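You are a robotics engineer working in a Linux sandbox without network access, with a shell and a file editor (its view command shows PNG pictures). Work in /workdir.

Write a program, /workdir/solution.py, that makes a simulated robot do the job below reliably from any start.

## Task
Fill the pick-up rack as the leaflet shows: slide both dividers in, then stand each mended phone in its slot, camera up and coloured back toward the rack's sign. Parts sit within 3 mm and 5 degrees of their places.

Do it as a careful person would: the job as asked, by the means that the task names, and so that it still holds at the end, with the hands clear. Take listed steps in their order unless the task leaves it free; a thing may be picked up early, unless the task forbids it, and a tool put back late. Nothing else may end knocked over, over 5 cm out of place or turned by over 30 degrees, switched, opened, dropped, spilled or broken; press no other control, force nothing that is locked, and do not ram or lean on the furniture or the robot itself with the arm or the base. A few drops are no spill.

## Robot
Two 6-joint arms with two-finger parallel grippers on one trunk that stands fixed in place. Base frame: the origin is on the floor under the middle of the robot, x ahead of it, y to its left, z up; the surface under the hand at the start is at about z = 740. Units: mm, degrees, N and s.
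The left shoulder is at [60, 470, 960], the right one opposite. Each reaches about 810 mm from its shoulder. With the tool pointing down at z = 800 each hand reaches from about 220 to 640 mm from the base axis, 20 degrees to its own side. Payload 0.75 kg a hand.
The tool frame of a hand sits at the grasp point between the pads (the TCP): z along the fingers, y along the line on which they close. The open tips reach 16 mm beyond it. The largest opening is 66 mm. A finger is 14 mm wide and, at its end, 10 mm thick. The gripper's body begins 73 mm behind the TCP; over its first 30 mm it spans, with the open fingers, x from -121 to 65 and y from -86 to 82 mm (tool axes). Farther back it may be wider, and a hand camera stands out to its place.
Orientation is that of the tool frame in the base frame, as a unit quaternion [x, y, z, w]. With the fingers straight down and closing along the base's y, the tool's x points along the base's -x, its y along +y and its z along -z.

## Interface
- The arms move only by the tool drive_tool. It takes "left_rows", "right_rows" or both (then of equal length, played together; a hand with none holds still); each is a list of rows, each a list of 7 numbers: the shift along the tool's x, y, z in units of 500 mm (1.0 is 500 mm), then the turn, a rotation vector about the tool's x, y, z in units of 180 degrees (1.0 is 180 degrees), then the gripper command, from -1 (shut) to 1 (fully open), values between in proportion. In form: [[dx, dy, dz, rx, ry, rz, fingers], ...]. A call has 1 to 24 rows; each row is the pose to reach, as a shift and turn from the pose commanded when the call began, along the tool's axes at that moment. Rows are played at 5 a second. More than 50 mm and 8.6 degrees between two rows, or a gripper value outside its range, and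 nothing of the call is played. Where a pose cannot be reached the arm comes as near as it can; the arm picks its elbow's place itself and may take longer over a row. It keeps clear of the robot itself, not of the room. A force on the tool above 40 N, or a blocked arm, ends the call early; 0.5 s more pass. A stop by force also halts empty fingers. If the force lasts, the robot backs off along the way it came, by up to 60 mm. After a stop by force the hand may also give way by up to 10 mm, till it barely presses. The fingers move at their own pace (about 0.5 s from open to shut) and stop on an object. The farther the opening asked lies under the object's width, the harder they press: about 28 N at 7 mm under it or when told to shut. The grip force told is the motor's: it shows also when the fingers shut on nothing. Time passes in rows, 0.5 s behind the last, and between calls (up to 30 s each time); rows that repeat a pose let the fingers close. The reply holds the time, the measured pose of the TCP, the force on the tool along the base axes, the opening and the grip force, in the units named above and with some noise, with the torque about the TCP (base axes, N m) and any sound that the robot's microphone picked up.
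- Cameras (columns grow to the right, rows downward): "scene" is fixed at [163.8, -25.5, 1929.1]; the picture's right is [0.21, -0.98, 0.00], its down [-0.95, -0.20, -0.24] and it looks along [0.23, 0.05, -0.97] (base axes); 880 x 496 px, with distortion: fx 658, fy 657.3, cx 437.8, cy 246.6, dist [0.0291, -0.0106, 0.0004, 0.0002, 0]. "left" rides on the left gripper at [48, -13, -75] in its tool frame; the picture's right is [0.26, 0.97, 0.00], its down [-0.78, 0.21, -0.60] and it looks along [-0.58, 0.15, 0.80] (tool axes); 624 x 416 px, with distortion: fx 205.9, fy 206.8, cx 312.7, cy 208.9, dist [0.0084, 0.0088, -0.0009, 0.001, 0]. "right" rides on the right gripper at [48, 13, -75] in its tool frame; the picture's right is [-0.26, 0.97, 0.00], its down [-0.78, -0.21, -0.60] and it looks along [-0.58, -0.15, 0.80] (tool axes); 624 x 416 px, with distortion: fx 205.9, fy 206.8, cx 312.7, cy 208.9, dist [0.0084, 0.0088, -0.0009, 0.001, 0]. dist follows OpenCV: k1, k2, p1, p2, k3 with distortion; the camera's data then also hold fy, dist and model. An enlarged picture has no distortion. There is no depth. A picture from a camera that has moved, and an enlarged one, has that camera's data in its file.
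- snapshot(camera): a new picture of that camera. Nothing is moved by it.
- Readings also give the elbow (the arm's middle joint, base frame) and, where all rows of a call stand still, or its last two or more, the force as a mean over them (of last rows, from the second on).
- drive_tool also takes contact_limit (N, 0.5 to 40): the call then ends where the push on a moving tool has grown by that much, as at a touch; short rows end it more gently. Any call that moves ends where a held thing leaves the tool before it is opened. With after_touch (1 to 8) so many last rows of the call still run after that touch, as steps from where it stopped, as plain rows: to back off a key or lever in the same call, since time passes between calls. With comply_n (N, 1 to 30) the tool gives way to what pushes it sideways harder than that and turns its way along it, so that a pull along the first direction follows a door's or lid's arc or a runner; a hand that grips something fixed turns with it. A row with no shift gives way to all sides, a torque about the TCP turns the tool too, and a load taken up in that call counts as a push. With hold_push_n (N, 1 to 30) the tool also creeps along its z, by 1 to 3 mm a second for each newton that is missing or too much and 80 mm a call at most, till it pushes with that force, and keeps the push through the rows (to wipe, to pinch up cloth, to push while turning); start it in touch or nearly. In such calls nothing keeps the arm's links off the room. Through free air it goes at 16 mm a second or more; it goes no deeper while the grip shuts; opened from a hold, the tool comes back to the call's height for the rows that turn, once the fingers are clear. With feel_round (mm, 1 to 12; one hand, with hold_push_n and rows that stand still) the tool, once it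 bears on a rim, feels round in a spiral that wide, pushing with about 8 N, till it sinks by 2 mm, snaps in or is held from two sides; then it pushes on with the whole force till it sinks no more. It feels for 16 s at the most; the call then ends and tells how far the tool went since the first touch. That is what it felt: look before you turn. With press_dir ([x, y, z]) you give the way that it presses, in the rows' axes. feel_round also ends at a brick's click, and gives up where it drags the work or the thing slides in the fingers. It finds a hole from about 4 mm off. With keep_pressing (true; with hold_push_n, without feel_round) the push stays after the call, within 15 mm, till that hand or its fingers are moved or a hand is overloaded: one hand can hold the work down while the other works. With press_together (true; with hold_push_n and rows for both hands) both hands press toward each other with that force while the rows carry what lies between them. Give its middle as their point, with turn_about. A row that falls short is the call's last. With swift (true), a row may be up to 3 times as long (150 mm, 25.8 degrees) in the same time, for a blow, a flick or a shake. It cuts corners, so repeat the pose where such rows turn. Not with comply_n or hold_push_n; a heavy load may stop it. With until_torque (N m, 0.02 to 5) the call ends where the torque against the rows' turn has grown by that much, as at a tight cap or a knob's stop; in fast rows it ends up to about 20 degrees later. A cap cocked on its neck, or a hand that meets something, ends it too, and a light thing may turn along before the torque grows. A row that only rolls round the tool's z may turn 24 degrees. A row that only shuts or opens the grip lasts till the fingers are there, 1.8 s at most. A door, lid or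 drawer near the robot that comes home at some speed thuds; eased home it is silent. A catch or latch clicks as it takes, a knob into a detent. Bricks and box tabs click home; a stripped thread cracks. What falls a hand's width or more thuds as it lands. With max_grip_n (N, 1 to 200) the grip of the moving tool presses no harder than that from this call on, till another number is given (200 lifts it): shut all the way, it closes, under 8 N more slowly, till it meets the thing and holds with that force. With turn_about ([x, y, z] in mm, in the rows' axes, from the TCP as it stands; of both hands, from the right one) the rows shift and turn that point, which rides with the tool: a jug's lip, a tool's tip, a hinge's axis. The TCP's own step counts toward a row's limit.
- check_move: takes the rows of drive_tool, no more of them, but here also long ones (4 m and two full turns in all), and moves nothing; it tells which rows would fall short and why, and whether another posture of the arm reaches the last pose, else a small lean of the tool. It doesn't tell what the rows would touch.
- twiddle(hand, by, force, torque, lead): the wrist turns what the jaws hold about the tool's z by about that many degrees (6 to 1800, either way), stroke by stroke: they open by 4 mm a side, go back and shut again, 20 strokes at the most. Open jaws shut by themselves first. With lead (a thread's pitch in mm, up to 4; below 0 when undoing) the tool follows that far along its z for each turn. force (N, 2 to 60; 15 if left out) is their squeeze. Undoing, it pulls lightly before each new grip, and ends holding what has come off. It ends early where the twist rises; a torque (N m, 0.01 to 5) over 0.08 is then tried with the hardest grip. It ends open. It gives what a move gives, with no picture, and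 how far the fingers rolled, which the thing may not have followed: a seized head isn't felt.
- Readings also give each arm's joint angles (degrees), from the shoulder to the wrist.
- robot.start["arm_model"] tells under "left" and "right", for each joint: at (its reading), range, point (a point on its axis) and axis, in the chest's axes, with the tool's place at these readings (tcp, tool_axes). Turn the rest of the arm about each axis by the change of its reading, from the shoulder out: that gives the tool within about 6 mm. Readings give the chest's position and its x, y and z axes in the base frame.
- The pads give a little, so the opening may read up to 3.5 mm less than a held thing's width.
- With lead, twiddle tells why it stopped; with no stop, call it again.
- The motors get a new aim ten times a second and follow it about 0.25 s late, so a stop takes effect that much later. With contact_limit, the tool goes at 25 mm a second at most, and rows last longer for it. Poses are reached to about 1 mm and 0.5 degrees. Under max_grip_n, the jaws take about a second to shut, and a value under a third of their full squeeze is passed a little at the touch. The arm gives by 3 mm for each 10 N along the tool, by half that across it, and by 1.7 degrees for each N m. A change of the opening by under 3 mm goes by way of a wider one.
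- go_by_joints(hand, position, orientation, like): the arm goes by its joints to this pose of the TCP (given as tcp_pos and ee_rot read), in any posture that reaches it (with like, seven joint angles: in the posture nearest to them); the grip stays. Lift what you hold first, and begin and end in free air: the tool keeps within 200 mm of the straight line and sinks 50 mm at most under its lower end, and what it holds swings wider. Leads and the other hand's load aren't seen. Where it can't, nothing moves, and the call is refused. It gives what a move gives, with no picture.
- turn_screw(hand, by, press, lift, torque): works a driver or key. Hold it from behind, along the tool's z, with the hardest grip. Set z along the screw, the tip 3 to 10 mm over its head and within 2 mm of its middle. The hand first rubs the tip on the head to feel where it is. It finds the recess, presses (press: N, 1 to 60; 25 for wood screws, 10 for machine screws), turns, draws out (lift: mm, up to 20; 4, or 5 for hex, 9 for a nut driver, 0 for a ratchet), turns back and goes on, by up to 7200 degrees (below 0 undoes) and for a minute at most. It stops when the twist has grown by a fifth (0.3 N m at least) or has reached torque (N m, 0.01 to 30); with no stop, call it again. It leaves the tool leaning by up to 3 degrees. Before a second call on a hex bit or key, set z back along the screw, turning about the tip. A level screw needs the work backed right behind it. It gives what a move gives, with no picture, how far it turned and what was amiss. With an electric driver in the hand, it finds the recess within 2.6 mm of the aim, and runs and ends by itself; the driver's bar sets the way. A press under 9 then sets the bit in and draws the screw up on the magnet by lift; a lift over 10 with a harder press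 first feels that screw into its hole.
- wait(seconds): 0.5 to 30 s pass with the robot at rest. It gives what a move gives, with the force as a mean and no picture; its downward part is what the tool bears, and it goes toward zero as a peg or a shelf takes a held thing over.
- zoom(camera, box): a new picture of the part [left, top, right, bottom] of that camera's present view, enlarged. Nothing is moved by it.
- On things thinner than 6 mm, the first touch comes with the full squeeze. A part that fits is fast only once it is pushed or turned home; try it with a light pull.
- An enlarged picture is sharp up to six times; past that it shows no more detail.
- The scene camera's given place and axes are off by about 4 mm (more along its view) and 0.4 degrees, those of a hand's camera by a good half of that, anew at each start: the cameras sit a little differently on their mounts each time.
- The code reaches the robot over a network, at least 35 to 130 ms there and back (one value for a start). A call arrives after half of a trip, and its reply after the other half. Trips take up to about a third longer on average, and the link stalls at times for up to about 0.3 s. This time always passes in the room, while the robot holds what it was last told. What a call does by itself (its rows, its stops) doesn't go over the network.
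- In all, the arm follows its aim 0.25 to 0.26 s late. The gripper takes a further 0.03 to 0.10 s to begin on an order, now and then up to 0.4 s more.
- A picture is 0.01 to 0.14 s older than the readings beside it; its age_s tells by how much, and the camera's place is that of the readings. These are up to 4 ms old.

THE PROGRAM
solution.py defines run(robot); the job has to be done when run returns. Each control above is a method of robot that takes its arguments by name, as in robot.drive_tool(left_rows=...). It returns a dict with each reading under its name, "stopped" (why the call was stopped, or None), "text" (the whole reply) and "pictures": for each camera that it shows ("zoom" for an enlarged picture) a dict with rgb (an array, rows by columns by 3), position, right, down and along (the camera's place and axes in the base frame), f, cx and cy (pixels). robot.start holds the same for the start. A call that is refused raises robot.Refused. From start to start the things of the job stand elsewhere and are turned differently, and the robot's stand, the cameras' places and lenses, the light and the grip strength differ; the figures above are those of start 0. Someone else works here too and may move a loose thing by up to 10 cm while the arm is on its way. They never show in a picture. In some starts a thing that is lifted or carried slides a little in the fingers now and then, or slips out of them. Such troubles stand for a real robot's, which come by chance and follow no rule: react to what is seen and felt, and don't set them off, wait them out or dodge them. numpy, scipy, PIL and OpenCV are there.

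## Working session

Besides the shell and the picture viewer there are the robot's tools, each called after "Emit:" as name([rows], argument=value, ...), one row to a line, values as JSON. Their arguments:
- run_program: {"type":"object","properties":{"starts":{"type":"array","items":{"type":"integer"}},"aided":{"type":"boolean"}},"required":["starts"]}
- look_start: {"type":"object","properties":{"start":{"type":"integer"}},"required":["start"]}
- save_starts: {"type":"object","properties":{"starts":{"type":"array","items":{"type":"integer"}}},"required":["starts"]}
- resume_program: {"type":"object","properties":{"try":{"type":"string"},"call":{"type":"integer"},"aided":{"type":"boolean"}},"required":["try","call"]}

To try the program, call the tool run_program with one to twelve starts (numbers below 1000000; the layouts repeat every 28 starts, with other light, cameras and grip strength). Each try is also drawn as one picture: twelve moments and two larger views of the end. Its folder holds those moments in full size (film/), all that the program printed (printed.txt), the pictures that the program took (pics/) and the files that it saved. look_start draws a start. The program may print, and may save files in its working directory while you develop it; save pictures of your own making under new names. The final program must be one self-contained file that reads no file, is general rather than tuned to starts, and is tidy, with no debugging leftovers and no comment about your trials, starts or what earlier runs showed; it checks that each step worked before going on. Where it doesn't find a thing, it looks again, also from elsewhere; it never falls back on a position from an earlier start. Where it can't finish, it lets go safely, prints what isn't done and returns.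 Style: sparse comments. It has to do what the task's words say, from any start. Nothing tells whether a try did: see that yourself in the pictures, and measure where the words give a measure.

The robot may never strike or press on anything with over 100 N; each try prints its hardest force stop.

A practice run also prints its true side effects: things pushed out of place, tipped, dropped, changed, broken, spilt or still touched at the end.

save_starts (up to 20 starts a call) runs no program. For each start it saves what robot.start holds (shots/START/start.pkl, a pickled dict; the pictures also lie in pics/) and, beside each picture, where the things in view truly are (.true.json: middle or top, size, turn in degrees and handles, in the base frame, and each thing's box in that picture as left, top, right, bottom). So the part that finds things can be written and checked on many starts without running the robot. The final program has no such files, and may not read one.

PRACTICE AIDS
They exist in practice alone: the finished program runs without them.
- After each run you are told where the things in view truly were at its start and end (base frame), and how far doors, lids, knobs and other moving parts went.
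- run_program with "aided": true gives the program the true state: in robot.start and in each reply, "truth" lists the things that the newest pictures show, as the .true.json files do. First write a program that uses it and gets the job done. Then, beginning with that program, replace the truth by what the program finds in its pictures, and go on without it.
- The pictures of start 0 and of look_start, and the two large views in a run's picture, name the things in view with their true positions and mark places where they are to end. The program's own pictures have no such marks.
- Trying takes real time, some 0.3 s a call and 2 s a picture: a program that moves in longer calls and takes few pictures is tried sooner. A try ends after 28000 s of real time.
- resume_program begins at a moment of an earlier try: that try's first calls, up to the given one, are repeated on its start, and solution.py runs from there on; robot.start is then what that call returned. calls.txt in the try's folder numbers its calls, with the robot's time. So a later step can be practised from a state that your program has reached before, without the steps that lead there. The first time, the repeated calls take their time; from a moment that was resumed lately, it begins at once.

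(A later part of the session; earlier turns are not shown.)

```bash
cd /workdir/dev; sed -n 1,420p p9_job.py
```

```text
# ---------------------------------------------------------------- the hands' skills

CARRY = {"left": [-48, 18, 78, 0, 84], "right": [62, 35, 55, 0, 85]}


def cheapest(costs, fits):
    return next((k for k in np.argsort(costs)[:np.isfinite(costs).sum()] if fits(k)), None)


class Hands:
    def __init__(self, robot):
        self.rig = Rig(robot)
        self.bench = Bench(self.rig)
        self.left, self.right = self.arms = self.rig.left, self.rig.right
        self.rack, self.rng = self.bench.rack, np.random.default_rng(0)
        self.berths = {arm: self.berth(arm) for arm in self.arms}

    def berth(self, arm):
        """Where an empty hand waits: swung outward, as far as it takes to give the scene camera a free view."""
        eye, shoulder = self.rig.cameras["scene"].T[:3, 3], SHOULDER[arm.side]
        rays = lattice(box(215, 700, -580, 480, TABLE, TABLE), 15) - eye
        poses = [pose(rz(np.copysign(swing, shoulder[1])), shoulder) @ pose(ry(180), (325, 0, 70))
                 for swing in (45, 70, 90, 110)]
        return min(poses, key=lambda T: np.sum(Solid(arm_pieces(arm, arm.joints(T))).cast(eye, rays)[0] < 1))

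    def other(self, arm):
        return self.left if arm is self.right else self.right

    def go(self, arm, T, floor=TABLE + 40):
        world = self.bench.world([self.other(arm)], floor=floor)
        x, y = self.bench.edge
        over_table = Solid([box(x + 90, 640, y + 120, 480, 0, 1000)])
        for speed in 0.8 if arm.load else 1, 0.5, 0.4, 0.3, 0.3:
            if not self.rig.drive(arm, find_path(world, arm, arm.joints(T), over_table, self.rng), speed):
                return
            if not arm.stretched():
                break
        raise Trouble(f"the {arm.side} arm was stopped on its way")

    def park(self, arm, floor=TABLE + 40):
        """Out of the way; a load stays over the table."""
        T = arm.tool(np.r_[CARRY[arm.side], arm.q[5]]) if arm.load else self.berths[arm]
        if apart(arm.tool(), T)[0] > 50:
            self.go(arm, T, floor)

    def go_to_view(self, arm, target, distance, wanted):
        """Takes a camera to a roomy place to see a point from; wanted rates joint angles and camera poses."""
        self.park(self.other(arm))
        turn = Rotation.from_euler("ZYZ", self.rng.uniform([-180, 125, -180], [180, 180, 180], (2000, 3)), True)
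        C = np.array([pose(R) for R in turn.as_matrix()]) @ arm.lens
        world = self.bench.world([self.other(arm)])
        for farther in 1, 1.3, 1.7:
            C[:, :3, 3] = target - C[:, :3, :3] @ unit(np.array([0, -0.46, 1])) * distance * farther
            q = arm.joints(C @ inv(arm.lens))
            best = cheapest(strain(q) + duration(q, arm.q) / 30 + wanted(q, C),
                            lambda k: arm_gap(world, arm, q[k], OPEN) > 45)
            if best is not None:
                return self.go(arm, arm.tool(q[best]))
        raise Trouble(f"no place for the {arm.side} camera to look from")

    def look(self, arm, thing, least=0.55):
        """Measures a thing at rest with a hand's camera. The load and the phones in it may hide the rack."""
        here = SimpleNamespace(camera=arm.side, q=arm.q, T=arm.tool() @ arm.lens)
        slack = np.linalg.norm(self.rig.calibration.doubt(here)[3:])
        view = self.bench.zoom(arm.side, self.bench.extent(thing), 14 + 9 * slack)
        fit = self.bench.measure(thing, view)
        if fit.quality >= least:
            self.bench.note(thing, view, fit)
        elif not (thing is self.rack and arm.load and fit.points < 60):
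            raise Trouble(f"the {thing.name} is not where it was")
        return view, fit

    def fit_lens(self, arm):
        """The camera's true place on the hand, from how it sees the fingers."""
        fingers = np.vstack([TIPS * [1, 0, 9], TIPS * [1, 1.6, -1]])
        view = self.rig.zoom(arm.side, apply(arm.tool(), fingers))
        view.blockers = []
        return fit_outline(view, fingers_solid(arm.width), inv(arm.mount), np.diag([2] * 3 + [0.05] * 3),
                           COLOURS["finger"])

    def calibrate(self, arm, thing, distance):
        """Looks at one thing from five different postures; the scene camera shows that it stayed put."""
        lenses, visited, failures, calibration = [], [], 0, self.rig.calibration

        def novelty(q, C):
            if not visited:
                return abs(q[:, 3:] - [0, 80, 0]).sum(1) / 50
            return -np.linalg.norm((q[:, None] - visited) / [20, 20, 30, 30, 15, 80], axis=2).min(1).clip(0, 4)

        above, before = self.bench.from_above(thing)
        calibration.begin(arm, thing, above, before)
        self.bench.note(thing, above, before)
        arm.opening = OPEN
        while len(visited) - failures < 5:
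            self.go_to_view(arm, thing.points().mean(0), distance, novelty)
            visited.append(arm.q)
            if len(lenses) < 3:
                lenses.append(self.fit_lens(arm))
                best = max(lenses, key=lambda fit: fit.quality)
                arm.lens = inv(best.M) if best.quality > 0.5 else arm.mount
            try:
                view, fit = self.look(arm, thing, 0.66 - 0.03 * failures)
                calibration.add(arm, view, fit)
                self.bench.note(thing, view, fit)
            except Trouble:
                failures += 1
                if failures > 3:
                    raise
        self.park(arm)
        after = self.bench.from_above(thing)[1]
        bearings = [unit(apply(fit.M, thing.block).mean(0)) for fit in (before, after)]
        if np.linalg.norm(bearings[0] - bearings[1]) * after.M[2, 3] > 3:
            raise Trouble(f"the {thing.name} has moved")

    def inspect_load(self, arm, free=True):
        """Measures how the load lies in the fingers: as it was seized, slid a little or, in free air, turned far."""
        thing, grasp = arm.load, arm.grasp
        view = self.bench.zoom(arm.side, apply(arm.load_pose(), thing.hull_points), 30)

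        def attempt(slide, turn=0):
            G = arm.seized @ PADS @ pose(ry(turn)) @ inv(PADS)
            root = spread((G @ PADS, [1.2 * slide, 0.8, slide, 3.5 if grasp.width > 20 else 0.6, 1.3 * slide, 0.6]))
            fit = self.bench.fit(thing, view, view.T @ inv(arm.lens) @ inv(G), root)
            between_pads = thing.solid.distance((inv(arm.lens @ fit.M) @ PADS)[:3, 3]) < 6
            return fit._replace(quality=fit.quality * between_pads)

        fit = still = attempt(1)
        if still.points < 25 and not free:
            return
        slid = attempt(6)
        if slid.quality > max(still.quality + 0.04, 0.7 * still.quality + 0.25):
            fit = slid
        if fit.quality < 0.5 and free:
            view = self.bench.zoom(arm.side, apply(arm.tool(), box(-90, 90, -50, 50, -20, 120)))
            turned = max((attempt(7, turn) for turn in range(-80, 81, 20)), key=lambda fit: fit.quality)
            fit = turned if turned.quality > 0.6 else fit
        arm.askew = arm.askew + 1 if fit.quality < 0.35 else 0
        if arm.askew:
            raise Trouble(f"the {thing.name} lies askew in the {arm.side} hand")
        arm.grasp = grasp._replace(G=inv(arm.lens @ fit.M))
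        if fit is not still:
            arm.seized = arm.grasp.G
        thing.pose = arm.load_pose()

    def close_on(self, arm, thing, grasp, look):
        """From the standoff: looks again, moves in and shuts the fingers."""
        clear, wide = overlap(thing.solid, grasp), grasp.width > 20
        depth = bite(grasp.G) if wide and not grasp.final else 7
        tips = TIPS * [1, grasp.opening / OPEN, 1]
        self.rig.line(arm, thing.pose @ grasp.G @ shift(z=-clear - 10))
        look()
        T = thing.pose @ grasp.G

        def miss(back, tolerance):
            return abs((apply(shift(z=back) @ inv(T) @ arm.tool(), tips) - tips) / tolerance).max()

        self.rig.settle(arm, T @ shift(z=-clear), lambda: miss(clear, [4, 1.3 if wide else 2.5, 4]),
                        T @ shift(z=-clear - 12))
        try:
            # A first short step shows whether a fingertip has come down on top of it.
            spare = depth - 7 if depth > 9 else 0
            for back in [clear - 15] * int(clear > 22 + spare) + [spare]:
                self.rig.settle(arm, T @ shift(z=-back), lambda: miss(back, [6, 2.5, 3 if back else 2]), None,
                                0.25, False, 2)
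                if miss(back, [10, 5, np.clip(depth - spare - 2.8, 2, 5) if wide else 5]) > 1:
                    raise Trouble(f"the fingers do not get round the {thing.name}")
            # A deeper hold is firmer, but what the phone lies on may be in the way.
            for back in 0, spare:
                if spare and miss(0, [10, 5, 2.5]) > 1:
                    self.rig.line(arm, T @ shift(z=-back), 0.25, free=False)
            G = inv(thing.pose) @ arm.tool()
            self.rig.grip(arm, 0, ease=True)
            if not arm.holds(grasp):
                raise Trouble(f"the fingers did not get the {thing.name}")
        except Trouble:
            thing.misses.append(T)
            self.let_go(arm, grasp.opening, clear + 25)
            raise
        arm.load, arm.seized, arm.askew = thing, squared(G), 0
        arm.grasp = grasp._replace(G=arm.seized)
        thing.seat, thing.checked, thing.sought, thing.misses, thing.blanks = None, False, False, [], []
        thing.expect(arm.load_pose())

    def let_go(self, arm, opening, distance):
        arm.load = None
        self.rig.grip(arm, opening)
        self.rig.line(arm, arm.tool() @ shift(z=-distance), 0.4, free=False)

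    def put_back(self, arm):
        """Sets a divider down in its stand and a phone on bare table, as low and as level as the grip allows."""
        thing, G, opening = arm.load, arm.grasp.G, arm.grasp.opening
        if thing.solid is DIVIDER:
            P, cost = thing.home @ np.array([pose(rx(lean)) for lean in range(-40, 41, 4)]), 0
            level = apply(thing.home, thing.block)[:, 2].min()
        else:
            tilts = self.rng.normal(size=(5000, 3)) * [1, 1, 0] * self.rng.choice([1, 12, 35], (5000, 1))
            P = np.array([pose(rz(self.rng.uniform(0, 360)) @ rot(tilt) @ ry(self.rng.choice([0, 180])))
                          for tilt in tilts])
            P[:, :2, 3], level = self.rng.uniform(self.bench.edge + 90, [560, 450], (len(P), 2)), TABLE
            cost = 30 * (self.bench.ground_under(apply(P, thing.hull_points), 15) > TABLE).mean(1)
            cost += 14 * (P[:, 2, 2] < 0) + np.linalg.norm(abs(P[:, :2, 3]) - [430, 200], axis=1) / 50
        lowest = apply(P, np.vstack([thing.block, apply(G, hand_model(round(opening)).solid.points)]))[..., 2].min(1)
        P[:, 2, 3] += level + 2 - lowest
        q = arm.joints(np.array([P @ G, shift(z=50) @ P @ G, P @ G @ shift(z=-40)]))
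        world, load = self.bench.world([self.other(arm)], floor=TABLE - 30), thing if thing.solid is PHONE else None
        best = cheapest(cost + strain(q).max(0) + (P[:, 2, 3] - level) / 2,
                        lambda k: arm_gap(world, arm, q[:, k], opening, arm.grasp, load).min() > (12 if load else 0))
        if best is None:
            raise Trouble(f"no way to lay the {thing.name} down")
        self.go(arm, shift(z=50) @ P[best] @ G)
        self.rig.line(arm, P[best] @ G, 0.2, free=False)
        thing.expect(None)
        self.let_go(arm, opening, 40)

    def drag(self, thing):
        """Presses shut fingertips on a phone that is far off or hemmed in and draws it clear; False if it cannot."""
        arm = min(self.arms, key=lambda arm: np.linalg.norm(thing.pose[:3, 3] - SHOULDER[arm.side]))
        world, out = self.bench.world(but=[thing], floor=TABLE - 30), thing.pose[:3, 3] - SHOULDER[arm.side]
        bearing, start = np.degrees(np.arctan2(out[1], out[0])), thing.pose
        moves = np.array([pose(p=-length * rz(bearing + angle)[:, 0])
                          for angle in range(-75, 76, 15) for length in (30, 50)])
        P = moves @ start
        gaps = np.array([world.distance(apply(start + share * (P - start), thing.hull_points)).min(1)
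                         for share in (0, 0.3, 0.6, 1)])
        cost = np.linalg.norm(P[:, :3, 3] - SHOULDER[arm.side], axis=1).clip(620) / 3 + (20 - gaps[-1]).clip(0)
        cost += 20 * (self.bench.ground_under(apply(P, AROUND)) > TABLE).mean(1)
        cost[(gaps[1:].min(0) < np.minimum(gaps[0] - 3, 2)) | (P[:, :2, 3] < self.bench.edge + 50).any(1)] = np.inf
        move = moves[np.argmin(cost + self.rng.uniform(0, 4, len(cost)))]
        options = np.array(list(product((0, 15, -15, 30, -30, 45, -45), (10, 20, 30, 40, 48))))
        T = np.array([pose(rz(bearing) @ ry(180 - tilt), apply(start, [0, y, 0]) + [0, 0, 4]) for y, tilt in options])
        T = T @ shift(-PAD_X - 4, 0, -TIP)
        q = arm.joints(np.array([T, shift(z=50) @ T, move @ T]))
        best = cheapest(strain(q).max(0) + abs(options).sum(1) / 10,
                        lambda k: arm_gap(world, arm, q[:, k], 0).min() > 0)
        if best is None or cost.min() == np.inf:
            return False
        self.park(self.other(arm))
        arm.opening, thing.misses = 0, []
        self.go(arm, shift(z=50) @ T[best])
        self.look(arm, thing)
        T = shift(*(thing.pose - start)[:3, 3]) @ T[best]
        thing.expect(None)
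        try:
            self.rig.line(arm, shift(z=5) @ T, 0.3)
            # Aimed this far below the surface, the soft arm presses with about 10 N.
            self.rig.drive(arm, subdivide(arm.joints(shift(z=-22) @ np.array([T, move @ T])), 1), 0.15, free=False)
        finally:
            self.rig.line(arm, shift(z=55) @ arm.tool(), 0.3, free=False)
        return True

    def in_the_air(self):
        """Many poses of a load over the table, and the place that is best for it."""
        P = np.array([pose(R) for R in Rotation.random(3000, self.rng).as_matrix()])
        middle = np.array([self.bench.edge[0] + 200, 0, 880])
        P[:, :3, 3] = middle + self.rng.uniform([-70, -120, 0], [90, 160, 170], (3000, 3))
        return P, middle

    def show(self, arm):
        """Holds a phone's back up to the scene camera to tell which end has the lenses."""
        self.park(self.other(arm))
        thing, P, world = arm.load, self.in_the_air()[0], self.bench.world([self.other(arm)])
        q = arm.joints(P @ arm.grasp.G)
        eye = unit(self.rig.cameras["scene"].T[:3, 3] - P[:, :3, 3])
        best = cheapest(strain(q) + duration(q, arm.q) / 20 + 15 * (1 - (P[:, :3, 2] * eye).sum(1)),
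                        lambda k: arm_gap(world, arm, q[k], OPEN, arm.grasp, thing) > 30)
        if best is None:
            raise Trouble(f"no way to show the {thing.name}")
        self.go(arm, arm.tool(q[best]))
        self.inspect_load(arm)
        thing.expect(arm.load_pose(), ROUGH)
        view, fit = self.bench.from_above(thing)
        turn = thing.weigh_ends(camera_end(view, fit.M))
        arm.seized, arm.grasp = turn @ arm.seized, arm.grasp._replace(G=turn @ arm.grasp.G)
        thing.end += 0.4

    def meeting(self, giver, taker, grasp):
        """A pose of the load over the table that both hands reach with ease, or None."""
        (P, middle), world = self.in_the_air(), self.bench.world()
        for scale in 1, 0.5, 0:
            q = [arm.joints(np.array([P @ G, P @ G @ shift(z=-STANDOFF)]))
                 for arm, G in ((giver, giver.grasp.G), (taker, grasp.G))]
            cost = strain(q[0]).max(0) + strain(q[1]).max(0) + duration(q[0][0], giver.q) / 12
            cost += np.linalg.norm((P[:, :3, 3] - middle) / [70, 150, 50], axis=1)
            best = np.argsort(cost)[:80]
            gap = np.minimum(arm_gap(world, giver, q[0][:, best], OPEN, giver.grasp, giver.load),
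                             arm_gap(world, taker, q[1][:, best], OPEN)).min(0)
            a, b = (bone_points(arm.bones(angles[0, best])) for arm, angles in zip((giver, taker), q))
            gap = np.minimum(gap, np.linalg.norm(a[:, :, None] - b[:, None], axis=3).min((1, 2)) - 2 * BONE)
            cost = cost[best] + np.where(gap > 20, np.clip(50 - gap, 0, 50) / 8, np.inf)
            P = P[best[np.argsort(cost)[:min(10, np.isfinite(cost).sum())]]]
            if not len(P) or not scale:
                return P[0] if len(P) else None
            steps = self.rng.normal(size=(60, 6)) * scale * [25, 25, 25, 10, 10, 10]
            P = np.concatenate([P] + [P @ twist(step) for step in steps])


# ---------------------------------------------------------------- the job


def entry(thing):
    """How far over its seat a thing is just clear of the rack."""
    if thing.solid is DIVIDER:
        return STEPS[0] - GROOVE_FLOOR
    row = SLOT_Y.index(thing.place[1, 3])
    return STEPS[row] - SLOT_FLOORS[row]


def seating(thing, grasps):
    """The tool's poses over a slot and on its way back, in the rack's frame."""
    seated = thing.place @ np.array([grasp.G for grasp in grasps])
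    return np.array([shift(z=z) @ seated for z in (0, entry(thing), entry(thing) + 25)] + [seated @ shift(z=-35)])


def crowding(world, T, grasp, least=-1.5):
    gap = hand_gap(world, T, grasp.width + 8, 4).min()
    return max(7 - gap, 0) + 5 * max(2 - gap, 0) if gap > least else np.inf


class Job(Hands):
    drawn = False

    def final_costs(self, thing, grasps, least=-1.5):
        """What it costs the right hand to seat a thing with each of these grasps."""
        world, T = self.bench.world(but=[thing], floor=TABLE), self.rack.pose @ seating(thing, grasps)
        cost = strain(self.right.joints(T)).max(0)
        for k in np.flatnonzero(np.isfinite(cost)):
            cost[k] += crowding(world, T[:, k], grasps[k], least)
        return cost

    def rack_costs(self, poses):
        """How hard the awkward slots are to fill, for each of these poses of the empty rack."""
        pieces, total = list(RACK.corners), 0
        for thing in sum(self.steps(), []):
            grasps = DIVIDER_GRASPS if thing.solid is DIVIDER else FINALS
            T, world = seating(thing, grasps), Solid(pieces)
            cost = np.array([grasp.cost + crowding(world, T[:, k], grasp) for k, grasp in enumerate(grasps)])
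            T, cost = T[:, cost < 40], cost[cost < 40]
            total += (cost + strain(self.right.joints(poses[:, None, None] @ T)).max(1)).min(1).clip(8, 120) - 8
            pieces.append(apply(thing.place, thing.block))
        return total

    def handier_pose(self):
        """A pose close by for the empty rack, if its slots are much easier to reach there."""
        steps = [(x, y, turn) for x, y, turn in product(*[range(-36, 37, 12)] * 2, range(-18, 19, 6))
                 if np.hypot(x, y) < 37]
        steps = np.array(sorted(steps, key=np.linalg.norm))
        P = np.array([shift(x, y) @ self.rack.pose @ pose(rz(turn)) for x, y, turn in steps])
        world = self.bench.world(but=[self.rack] + self.bench.riders(self.rack), floor=TABLE - 30)
        points = apply(P, self.rack.hull_points)
        gap, inset = world.distance(points).min(1), (points[..., :2] - self.bench.edge).min((1, 2))
        cost = self.rack_costs(P) + np.linalg.norm(steps, axis=1) / 12
        cost[(gap < min(gap[0], 15)) | (inset < min(inset[0], 0))] = np.inf
        return P[cost.argmin()] if cost.min() < cost[0] - 12 else None

    def draw_rack_near(self):
        """Slides the rack by the top of its back wall: once at most, and only while it holds no phone."""
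        if self.drawn or any(phone.seat is not None for phone in self.bench.phones):
            return
        goal = self.handier_pose()
        if goal is None:
            return
        arm, wall = self.right, Thing("rack's back wall", WALL, "rack")
        ends = np.array([self.rack.pose, goal]) @ WALL_PLACE
        T = ends[:, None] @ np.array([grasp.G for grasp in WALL_GRASPS])
        q, world = arm.joints(np.vstack([T, T @ shift(z=-STANDOFF)])), self.bench.world(but=[self.rack])
        best = cheapest(strain(q).max(0) + abs(q[1] - q[0]).max(1) / 10 + [grasp.cost for grasp in WALL_GRASPS],
                        lambda k: arm_gap(world, arm, q[::2, k], 30).min() > 10)
        if best is None:
            return

        def look():
            self.look(arm, self.rack, 0.45)
            wall.expect(self.rack.pose @ WALL_PLACE)

        grasp = WALL_GRASPS[best]
        self.park(self.left)
        arm.opening = grasp.opening
        self.go(arm, T[0, best] @ shift(z=-STANDOFF))
        look()
        self.close_on(arm, wall, grasp, look)
        self.drawn = True
        try:
            self.rig.line(arm, shift(z=1) @ pose(rz(heading(goal) - heading(self.rack.pose)), goal[:3, 3])
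                          @ shift(*-self.rack.pose[:3, 3]) @ arm.tool(), 0.15, free=False)
        finally:
            self.rack.pose = levelled(arm.tool() @ inv(arm.grasp.G) @ inv(WALL_PLACE))
            self.let_go(arm, grasp.opening, 60)
        self.recover()

    def ground_costs(self, T, bites):
        """For picking poses: the hand's body must clear the ground, and a fingertip may land on a mat's block."""
        body, heels = apply(T, hand_model(OPEN).body), apply(T, HEELS)
        room = (body[..., 2] - self.bench.ground_under(body, 8)).min(1)
        blocked = (np.minimum(self.bench.ground_under(heels), MAT) - heels[..., 2]).max(1).clip(0)
        return np.where(room > 0, (8 - room).clip(0) / 1.5, np.inf) + 2 * (5.5 - bites + blocked).clip(0, 4)

    def choose_grasp(self, thing, keep=None):
        """The arm and grasp that make for the easiest way from where a thing lies to its place."""
        divider = thing.solid is DIVIDER
        grasps = DIVIDER_GRASPS if divider else top_grasps(thing.pose)
        to_go = None if divider else costs_to_go(self.final_costs(thing, FINALS))
        G = np.array([grasp.G for grasp in grasps]).reshape(-1, 4, 4)
        T, options = thing.pose @ G, []
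        own = np.array([grasp.cost for grasp in grasps]) + thing.miss_costs(T)
        own += self.final_costs(thing, grasps) if divider else self.ground_costs(T, bite(G))
        for arm in [self.right] if divider else self.arms:
            q = arm.joints(np.array([T, T @ shift(z=-STANDOFF)]))
            cost = strain(q).max(0) + own + (0 if divider else (to_go[arm.side] + TAKE_COSTS).min())
            if keep:
                cost += np.minimum(abs(q[0] - keep[1]).max(1) / 6, 6) if arm is keep[0] else 6
            options += [(cost[k], arm, grasps[k], q[:, k]) for k in np.flatnonzero(np.isfinite(cost))]
        world, best = self.bench.world(but=[thing], floor=TABLE - 30), (np.inf, None, None)
        for cost, arm, grasp, q in sorted(options, key=lambda option: option[0]):
            if cost >= best[0]:
                break
            gap = arm_gap(world, arm, q, grasp.opening).min()
            if gap < 0.5 and arm_gap(world, arm, q, grasp.opening, spare=0).min() < (-3 if keep else -6):
                continue
```

```bash
cd /workdir/dev; sed -n 420,820p p9_job.py
```

```text
                continue
            cost += max(8 - gap, 0) / 1.5 + 3 * max(2 - gap, 0)
            if not divider and cost < best[0]:
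                rest = to_go[arm.side] - (to_go[arm.side] + TAKE_COSTS).min()
                cost += (meeting_costs(grasp, cost + rest + TAKE_COSTS < best[0]) + rest).min()
            if cost < best[0]:
                best = cost, arm, grasp
        if best[0] == np.inf and (divider or to_go["left"].min() == np.inf):
            raise Trouble(f"no way to take the {thing.name} to its place")
        return best[1:]

    def go_beside(self, thing):
        """Takes the right hand's camera to where it sees the side of a divider."""
        others = [apply(inv(thing.pose), t.pose[:3, 3]) for t in self.bench.resting(thing) if t.solid is DIVIDER]
        sides = [-np.sign(p[0]) for p in others if np.linalg.norm(p) < 70] or [1, -1]

        def wanted(q, C):
            across = unit(apply(inv(thing.pose), C[:, :3, 3]))[:, 0]
            return 20 * np.clip(0.6 - np.max([side * across for side in sides], 0), 0, 1)

        self.go_to_view(self.right, thing.points().mean(0), 240, wanted)

    def go_in_front(self, aside):
        """Takes the right hand's camera to where it sees the phones' backs, with the rack across the picture."""
        middle = self.rack.pose @ shift(z=95)

        def wanted(q, C):
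            C = inv(middle) @ C
            return 12 * np.linalg.norm(unit(C[:, :3, 3]) - [aside, -0.5, 0.85], axis=1) + 6 * abs(C[:, 0, 1])

        self.go_to_view(self.right, middle[:3, 3], 255, wanted)

    def view_divider(self, thing):
        """Tells its high end from its low end."""
        self.go_beside(thing)
        view = self.bench.zoom("right", thing.points(), 30)
        fit = max((self.bench.fit(thing, view, thing.pose @ pose(rz(flip)), np.diag(STANDING)) for flip in (0, 180)),
                  key=lambda fit: fit.quality)
        if fit.quality < 0.45:
            raise Trouble(f"the {thing.name} is not where it was")
        self.bench.note(thing, view, fit)

    def sight(self, arm, thing, grasp):
        try:
            view, fit = self.look(arm, thing)
        except Trouble:
            thing.misses.append(thing.pose @ grasp.G)
            thing.blanks.append(thing.pose)
            raise
        if thing.solid is PHONE:
            thing.weigh_ends(camera_end(view, fit.M))

    def pick(self, thing):
        if thing.solid is DIVIDER:
            self.view_divider(thing)
        else:
            self.bench.survey_ground(self.bench.overview())
        keep = None
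        for _ in range(4):
            arm, grasp = self.choose_grasp(thing, keep)
            if thing.solid is PHONE and (arm is None or len(thing.misses) > 3) and self.drag(thing):
                return
            if arm is None:
                raise Trouble(f"the {thing.name} is out of reach")
            T = thing.pose @ grasp.G @ shift(z=-STANDOFF)
            distance, angle = apart(arm.tool(), T)
            if keep and distance < 25 and angle < 15:
                break
            self.park(self.other(arm))
            arm.opening = grasp.opening
            if thing.misses and not keep and thing.solid is PHONE:
                self.go_to_view(arm, thing.pose[:3, 3], 190, lambda q, C: 8 * C[:, 2, 2])
            else:
                self.go(arm, T)
            self.sight(arm, thing, grasp)
            keep = arm, arm.joints(thing.pose @ grasp.G)
        else:
            raise Trouble(f"no steady view of the {thing.name}")
        thing.home = thing.pose if thing.home is None else thing.home
        self.close_on(arm, thing, grasp, lambda: self.look(arm, thing, 0.5))
        self.rig.line(arm, shift(z=45) @ arm.tool(), 0.4, free=False)
        self.inspect_load(arm)

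    def hand_over(self, giver):
        taker, thing = self.other(giver), giver.load
        self.park(taker)
        for _ in range(3):
            to_go = costs_to_go(self.final_costs(thing, FINALS))[giver.side]
            cost = meeting_costs(giver.grasp, np.isfinite(to_go)) + to_go
            plans = ((TAKES[k], self.meeting(giver, taker, TAKES[k])) for k in np.argsort(cost)[:8] if cost[k] < np.inf)
            grasp, P = next((plan for plan in plans if plan[1] is not None), (None, None))
            if grasp is None:
                raise Trouble(f"no way to pass the {thing.name} on")
            planned = giver.grasp.G
            self.go(giver, P @ planned)
            self.inspect_load(giver)
            if apart(planned, giver.grasp.G)[0] < 8:
                break
        thing.expect(giver.load_pose(), np.array([4, 4, 4, 2, 2, 2.0]))
        taker.opening = grasp.opening
        self.go(taker, thing.pose @ grasp.G @ shift(z=-STANDOFF))
        self.look(taker, thing, 0.45)
        self.close_on(taker, thing, grasp, lambda: self.look(taker, thing, 0.45))
        self.let_go(giver, giver.grasp.opening, STANDOFF)
        self.inspect_load(taker)

    def over(self, thing, offset, lean=0.0):
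        """The tool's pose that holds the load so far off its seat, in the rack's axes, leaning toward the sign."""
        return self.rack.pose @ shift(*offset) @ thing.place @ pose(rx(lean)) @ self.right.grasp.G

    def foot_error(self, thing, T):
        """How far the ends of the load's foot are from where this pose of the tool would have them."""
        foot = np.array([[0, -52, 0], [0, 52, 0]] if thing.solid is DIVIDER else [[-22, -62.5, 0], [22, -62.5, 0]])
        foot = apply(inv(self.right.grasp.G), foot)
        return (apply(self.right.tool(), foot) - apply(T, foot)) @ self.rack.pose[:3, :3]

    def hover(self, thing, T, tolerance, free):
        self.rig.settle(self.right, T, lambda: abs(self.foot_error(thing, T) / tolerance).max(), shift(z=11) @ T,
                        0.3, free)

    def lower(self, thing, T, patience):
        """One step down; False if the load bears on something. Long steps against a rim would tip the rack."""
        self.rig.line(self.right, T, 0.25, free=False)
        short = self.foot_error(thing, T)[:, 2].mean() - patience
        return short < (2.5 if self.right.upward_force > max(self.right.drags) + 3 else 7.5)

    def insert(self, thing):
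        arm, rim, divider = self.right, entry(thing), thing.solid is DIVIDER
        self.park(self.left)
        self.go(arm, self.over(thing, (0, 0, rim + 25)))
        for attempt, (across, along) in enumerate(((0, 0), (0, 1.5), (1.5, 1), (-1.5, 2), (0, 3))):
            self.inspect_load(arm)
            self.look(arm, self.rack, 0.4)
            if self.final_costs(thing, [arm.grasp], -4)[0] == np.inf:
                arm.grasp = arm.grasp._replace(final=False)
                return
            if divider:
                # It clears the back wall, then rides down it, leaning so that its toe clears the front wall.
                lean = 2.5 + along
                steps = [self.over(thing, (across, -3 - along, rim + z), lean) for z in (6, -10, -18)]
                steps += [self.over(thing, (0, 2 + along, z), lean) for z in (52, 33, 26, 18)]
                steps.append(self.over(thing, (0, 0, 6), 1))
            else:
                steps = [self.over(thing, (0, across, z)) for z in (rim + 8, rim - 8, rim - 16)]
                steps.append(self.over(thing, (0, 0, 6)))
            self.hover(thing, steps[0], [0.9, 2.2, 3.5] if divider else [3, 1.2, 3.5], True)
            if all(self.lower(thing, step, attempt / 2) for step in steps[1:]):
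                return self.seat(thing)
            self.rig.line(arm, shift(z=17) @ steps[0], 0.3, free=False)
        arm.grasp = arm.grasp._replace(final=not divider)
        raise Trouble(f"the {thing.name} does not go in")

    def seat(self, thing, by_sight=True):
        """Sets the load down in the middle of its slot, lets go and measures how it stands."""
        arm, phone = self.right, thing.solid is PHONE

        def error():
            return self.foot_error(thing, self.over(thing, (0, 0, 0))).mean(0)

        for attempt in range(4 if phone else 1):
            if phone:
                if by_sight:
                    self.inspect_load(arm, free=False)
                    self.look(arm, self.rack, 0.36)
                    if (abs(error()[:2]) > [14, 7]).any():
                        raise Trouble(f"the {thing.name} seems to be beside its slot")
                if attempt and abs(error() / [0.9, 1.3, 4]).max() < 1 + 0.3 * attempt:
                    break
                self.hover(thing, self.over(thing, (0, 0, 5)), [0.9, 1.5, 4], False)
            self.rig.line(arm, self.over(thing, (0, 0, -2.5)), 0.2, free=False)
        if error()[2] > 8:
            raise Trouble(f"the {thing.name} does not go home")
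        thing.seat = inv(self.rack.pose) @ arm.load_pose()
        thing.expect(arm.load_pose())
        self.let_go(arm, self.release_opening(thing, arm.grasp), 45)
        self.review(thing)

    def release_opening(self, thing, grasp):
        """An opening that leaves the fingers about as much room outside as inside."""
        world, T = self.bench.world(but=[thing], floor=TABLE), thing.pose @ grasp.G
        extra = max(e for e in (10, 14, 18) if e == 10 or hand_gap(world, T, grasp.width + e, 0) > e / 2 - 2.5)
        return min(grasp.width + extra, OPEN)

    def check(self, thing, view):
        """A thing's pose in the rack, by a picture in which the rack has just been measured; None if it is unseen."""
        home = self.rack.pose @ thing.place
        if thing.solid is DIVIDER:
            fit = self.bench.fit(thing, view, home, np.diag([0.6, 1.2, 2, 0.6, 0.8, 0.4]))
        else:
            # A phone either stands upright or has tipped over against one wall of its slot.
            foot = home @ shift(np.clip((thing.seat - thing.place)[0, 3], -10, 10), -62.5)
            fit, *tipped = (self.bench.fit(thing, view, foot @ pose(rx(lean), (0, 0, -0.3 * lean)) @ shift(y=62.5),
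                                           spread((shift(y=-62.5), [3.5, 0.3, 1.2, 0.2 + abs(lean) / 5, 0.6, 0.2])))
                            for lean in (0, 5, -5))
            fit = max([fit] + [f for f in tipped if f.quality > fit.quality + 0.08], key=lambda f: f.quality)
        return inv(self.rack.pose) @ view.T @ fit.M if fit.quality > 0.55 else None

    def rack_views(self, thing):
        """Pictures in which the rack has been measured, each from another side."""
        for aside in 0, 0.4, -0.4:
            if thing.solid is DIVIDER:
                self.go_beside(thing)
            else:
                self.go_in_front(aside)
            yield self.look(self.right, self.rack, 0.45)[0]
            if thing.solid is PHONE and not aside:
                for arm in self.arms:
                    self.park(arm)
                yield from filter(None, [self.bench.survey_rack()])

    def review(self, thing):
        """Measures a thing in the rack, and the phones that a hand may have brushed, till two sightings agree."""
        def gap(pair):
            return np.dot(apart(*pair), [1, 0.4])

        thing.checked = False
        sightings = {t: [t.seat] * t.checked for t in self.bench.riders(self.rack) if t is thing or t.solid is PHONE}
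        unseen = set(sightings)
        for view in self.rack_views(thing):
            for each, seats in list(sightings.items()):
                seat = self.check(each, view)
                if seat is not None:
                    seats.append(seat)
                    unseen.discard(each)
                    pair = min(combinations(seats, 2), key=gap, default=(seat, seat))
                    each.seat = between(*pair, 0.5) if gap(pair) < 3 else seat
                    each.expect(self.rack.pose @ each.seat)
                    if len(seats) > 1 and gap(pair) < 1.7:
                        del sightings[each]
            if not sightings:
                break
        for each in self.bench.riders(self.rack):
            if each is thing or each.solid is PHONE:
                each.checked = each not in unseen
        if not thing.checked:
            thing.pose = thing.seat = None
            raise Trouble(f"the {thing.name} does not stand in its slot")

    def straighten(self, thing):
        """Takes hold of a thing in its slot, shifts it by what it was seen to be off and sets it down again."""
        arm, grasps = self.right, DIVIDER_GRASPS if thing.solid is DIVIDER else TAKES[len(RELAYS):]
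        cost = self.final_costs(thing, grasps) + [grasp.cost for grasp in grasps]
        if cost.min() == np.inf:
            raise Trouble(f"no room to take the {thing.name} again")
        T = thing.pose @ np.array([grasp.G for grasp in grasps])
        grasp = grasps[np.argmin(cost + thing.miss_costs(T) + duration(arm.joints(T), arm.q) / 4)]
        grasp = grasp._replace(opening=self.release_opening(thing, grasp))
        self.park(self.left)
        arm.opening = grasp.opening
        self.go(arm, thing.pose @ grasp.G @ shift(z=-50))
        self.close_on(arm, thing, grasp, lambda: self.look(arm, thing, 0.45))
        self.rig.line(arm, shift(z=5) @ arm.tool(), 0.25, free=False)
        self.seat(thing, by_sight=False)

    def place(self, thing):
        """Does whatever is left to do, from wherever the thing is."""
        again, phone = 0, thing.solid is PHONE
        for _ in range(16):
            holder = self.bench.holder(thing)
            if holder and (holder.askew > 1 or not phone and not holder.grasp.final):
                self.put_back(holder)
                self.recover()
            elif holder and phone and thing.end < 1:
                self.show(holder)
            elif holder is self.right and holder.grasp.final:
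                self.insert(thing)
            elif holder:
                self.hand_over(holder)
            elif thing.pose is None:
                self.search(thing)
            elif thing.seat is None:
                self.pick(thing)
            elif not thing.checked:
                self.review(thing)
            elif thing.in_place(2.1 + 0.2 * again if phone else 3, 3.5):
                return
            else:
                again += 1
                self.straighten(thing)
        raise Trouble(f"the {thing.name} does not come to its place")

    def search(self, thing):
        """Looks for a thing on the table, then with the hands' cameras. Once handled, it may be face down or seated."""
        def found(camera):
            top, sides = self.bench.overview(camera), 1 + (thing.solid is PHONE and thing.home is not None)
            return any(self.bench.find(thing, top, face_down=side) for side in range(sides))

        for arm in self.arms:
            self.park(arm)
        if found("scene"):
            return
        if thing.home is not None and not thing.sought:
            thing.seat, thing.pose, thing.sought = thing.place, self.rack.pose @ thing.place, True
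            return self.review(thing)
        for arm, side in (self.right, -1), (self.left, 1):
            for x, y in () if arm.load else ((480, 120), (480, 400)):
                self.go_to_view(arm, np.array([x, side * y, TABLE]), 330, lambda q, C: 10 * C[:, 2, 2])
                if found(arm.side):
                    return
        raise Trouble(f"the {thing.name} is not to be seen")

    def back_off(self):
        """Draws a load straight out of the rack, and empty fingers straight back from what they are near."""
        for arm in sorted(self.arms, key=lambda arm: arm.load is not None):
            try:
                if arm.load:
                    rise = self.over(arm.load, (0, 0, entry(arm.load) + 25))[:3, 3] - arm.tool()[:3, 3]
                    if arm is self.right and np.linalg.norm(rise[:2]) < 80 and rise[2] > 5:
                        self.rig.line(arm, shift(z=rise[2]) @ arm.tool(), 0.3, free=False)
                elif arm_gap(self.bench.world([self.other(arm)]), arm, arm.q, arm.width) < 15:
                    self.let_go(arm, min(max(arm.opening, arm.width + 10, 18), OPEN), 50)
            except Trouble as trouble:
                print(f"Backing off another way: {trouble}.")
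            self.park(arm)

    def recover(self):
        self.back_off()
        self.bench.survey()

    def persist(self, step, *things):
        for attempt in range(6):
            try:
                if attempt:
                    self.recover()
                return step(*things)
            except (Trouble, ValueError) as trouble:
                if attempt == 5:
                    raise Trouble(trouble)
                print(f"Trying again: {trouble}.")

    def calibrate_on_best(self, arm):
        bright = [t for t in self.bench.resting() if t.solid is PHONE and t.colour != "black"]
        if arm is self.right and self.rack.pose is not None:
            self.calibrate(arm, self.rack, 300)
        elif bright:
            handy = [400, SHOULDER[arm.side][1] / 2]
            self.calibrate(arm, min(bright, key=lambda t: np.linalg.norm(t.pose[:2, 3] - handy)), 210)
        else:
            raise Trouble("no phone is to be seen")

    def prepare(self):
        for arm in self.right, self.left:
            self.rig.anchor(arm)
            self.park(arm, TABLE + 120)
        self.bench.survey()

    def steps(self):
        """The leaflet's steps; within each, what stands farthest comes first."""
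        def reach(thing):
            return np.linalg.norm((self.rack.pose @ thing.place)[:2, 3] - SHOULDER["right"][:2])

        return [sorted(step, key=reach, reverse=True) for step in [self.bench.dividers] + self.bench.rows]

    def work(self):
        self.persist(self.prepare)
        for arm in self.right, self.left:
            self.persist(self.calibrate_on_best, arm)
        self.persist(self.bench.survey)
        if self.rack.pose is None:
            self.persist(self.search, self.rack)
        for number in 3 * [0, 1, 2, 3]:
            self.attempt(self.draw_rack_near)
            for thing in 3 * self.steps()[number]:
                if not thing.in_place(2.4 if thing.solid is PHONE else 3, 4):
                    self.attempt(self.place, thing)
            if not all(divider.checked for divider in self.bench.dividers):
                raise Trouble("the dividers are not in")

    def attempt(self, step, *things):
        try:
            self.persist(step, *things)
        except Trouble as trouble:
            print(f"Leaving it for now: {trouble}.")
            self.leave()

    def leave(self):
        """Empties the hands and takes them clear."""
        try:
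            self.persist(self.empty_hands)
        except Trouble as trouble:
            print(f"The hands are not clear: {trouble}.")

    def empty_hands(self):
        self.back_off()
        for arm in self.arms:
            if arm.load:
                self.put_back(arm)
                self.recover()


def run(robot):
    job = Job(robot)
    try:
        job.work()
    except Trouble as trouble:
        print(f"Giving up: {trouble}.")
    job.leave()
    undone = [thing.name for thing in job.bench.dividers + job.bench.phones if not thing.in_place()]
    print("Not in place: " + ", ".join(undone) + "." if undone else "The rack is filled.")
```

```bash
cd /workdir/dev; grep -n -E '^ >|^[A-Z]|MOVED|HOLD|STOPPED' ../runs/027_start68/dbg.txt | grep -n -i -E 'black|MOVED|Trying|Leaving' | cut -c1-220 | head -70; cat p5_scene.py; ls ../runs/027_start68 | head -20
```

```text
53:622: > pick 400 t 579.2 black phone
54:627:Trying again: the black phone is not where it was.
56:656: > pick 419 t 591.7 black phone
57:665:Trying again: the black phone is not where it was.
59:694: > search 441 t 624.0 black phone
60:725:Trying again: the black phone is not to be seen.
62:748: > search 484 t 669.3 black phone
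63:780:Trying again: the black phone is not to be seen.
65:803: > search 528 t 710.8 black phone
66:835:Trying again: the black phone is not to be seen.
68:858: > search 571 t 751.8 black phone
69:884:Leaving it for now: the black phone is not to be seen.
70:886: > search 598 t 791.1 black phone
71:918: > pick 622 t 814.9 black phone
72:929:Trying again: the black phone is not where it was.
74:958: > search 649 t 851.4 black phone
75:989:Trying again: the black phone is not to be seen.
77:1012: > search 692 t 894.0 black phone
78:1035: > pick 713 t 923.1 black phone
82:1070: > insert 742 t 971.0 black phone
83:1081: > seat 750 t 984.5 black phone
84:1091: > review 757 t 989.5 black phone


# ---------------------------------------------------------------- searching the table

AREA = box(200, 830, -640, 640, TABLE, TABLE)
CELL, LEVEL = 2.5, TABLE + 15


class TopView:
    """A picture laid flat on the table; rows run along x and columns along y."""

    def __init__(self, view):
        self.view, self.corner = view, AREA[0, :2]
        cells = np.indices(((AREA[-1] - AREA[0])[:2] / CELL).astype(int)).transpose(1, 2, 0)
        self.points = np.dstack([self.corner + cells * CELL, np.full(cells.shape[:2], LEVEL)])
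        P = apply(inv(view.T), self.points)
        u = view.pixels(P)
        self.seen = view.inside(u, 0) & (P[..., 2] > 0) & ~view.hidden(P)
        self.image = view.sample(u, cv2.GaussianBlur(view.image, (0, 0), 0.6))
        self.tones = tone(self.image)

    def white_balance(self):
        """The gains that give the table its usual colour."""
        green = self.seen & (self.tones[..., 0] < -0.08) & (abs(self.tones[..., 1]) < 0.35)
        return (COLOURS["table"] / np.median(self.image[green], 0)).astype(np.float32)

    def likeness(self, *names):
        far = np.min([unlike(self.tones, tone(COLOURS[name]), 1.2 if name == "white" else 0.45) for name in names], 0)
        return np.where(self.seen, 1 / (1 + (far / 0.9) ** 2), 0)

    def cells(self, points):
        eye = self.view.T[:3, 3]
        flat = eye + (points - eye) * ((LEVEL - eye[2]) / (points[..., 2:] - eye[2]))
        return (flat[..., :2] - self.corner) / CELL

    def shape(self, points, size=None, origin=(0, 0)):
        hull = cv2.convexHull(np.rint((self.cells(points) - origin)[:, ::-1] * 16).astype(np.int32))
        mask = np.zeros(size or self.seen.shape, np.uint8)
        return cv2.fillConvexPoly(mask, hull, 255, cv2.LINE_AA, 4).astype(np.float32) / 255

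    def match(self, likeness, points, stances, count, near=None):
        """Poses at which the outline of these points is filled with a colour that its surroundings lack."""
        middle = np.array([480.0, -150.0]) if near is None else near
        centre, low = (middle - self.corner) / CELL, np.zeros(2, int)
        reach = int(abs(self.cells(apply(shift(*middle) @ np.array(stances), points)) - centre).max()) + 5
        if near is not None:
            low = np.maximum(centre - reach - 10, 0).astype(int)
            likeness = likeness[low[0]:low[0] + 2 * reach + 20, low[1]:low[1] + 2 * reach + 20]
        size = [next_fast_len(n + reach, True) for n in likeness.shape]
        spectrum = rfft2(np.float32(likeness), size)
        scores = []
        for stance in stances:
            inner = self.shape(apply(shift(*middle) @ stance, points), (2 * reach + 1,) * 2, centre - reach)
            ring = cv2.dilate(inner, cv2.getStructuringElement(cv2.MORPH_ELLIPSE, (7, 7))) - inner
            kernel = rfft2((inner / inner.sum() - ring / ring.sum())[::-1, ::-1], size)
            scores.append(irfft2(spectrum * kernel, size)[reach:, reach:][:likeness.shape[0], :likeness.shape[1]])
        best, which = np.max(scores, 0), np.argmax(scores, 0)
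        if near is not None:
            best[np.hypot(*(np.indices(best.shape).T + low - centre).T) > 8] = -1
        found = []
        for _ in range(count):
            at = np.unravel_index(best.argmax(), best.shape)
            found.append((best[at], shift(*(self.corner + (low + at) * CELL)) @ stances[which[at]]))
            outline = self.shape(apply(found[-1][1], points), best.shape, low)
            best[cv2.dilate(outline, np.ones((13, 13))) > 0] = -1
        return found


def stances(height, step, span=360, R=np.eye(3)):
    return [pose(rz(yaw) @ R, (0, 0, height)) for yaw in np.arange(0, span, step)]


def face_of(view, M):
    """The face that a phone shows, at two pixels to the mm, with its y down the rows."""
    y, x = np.mgrid[-60:60.1:0.5, -27:27.1:0.5]
    P = apply(M, np.dstack([x, y, np.full(x.shape, 3.9 * np.sign(aspect(M)))]))
    u = view.pixels(P)
    return view.sample(u), view.inside(u, 0) & ~view.hidden(P)


def camera_end(view, M):
    """Above zero where the lenses and the flash lie at the +y end."""
    face, seen = face_of(view, M)
    seen &= aspect(M) > 0.3
    grey = cv2.GaussianBlur(np.log(face.mean(2) + 25), (0, 0), 1.0)
    marks = np.clip(abs(grey - cv2.GaussianBlur(grey, (0, 0), 5)) - 0.02, 0, 0.25) * seen
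    return np.log((marks[-90:-8, 8:66].mean() + 0.001) / (marks[8:90, -66:-8].mean() + 0.001))


def plainness(view, M):
    """Near 1 on the smooth middle of a phone, near 0 on print."""
    face, seen = (part[80:160, 14:-14] for part in face_of(view, M))
    grey, seen = np.log(face.mean(2) + 25), minimum_filter(seen, 41)
    marks = abs(cv2.GaussianBlur(grey, (0, 0), 2) - cv2.GaussianBlur(grey, (0, 0), 8))
    return 1 / (1 + (marks[seen].mean() / 0.02) ** 2) if seen.any() else 0.6
calls.txt
dbg.txt
f001_c008.jpg
f002_c008.jpg
f003_c009.jpg
f004_c010.jpg
f005_c011.jpg
f006_c012.jpg
f007_c013.jpg
f008_c014.jpg
f009_c015.jpg
f010_c015.jpg
f011_c015.jpg
f012_c016.jpg
f013_c016.jpg
f014_c016.jpg
f015_c017.jpg
f016_c018.jpg
f017_c019.jpg
f018_c020.jpg
```

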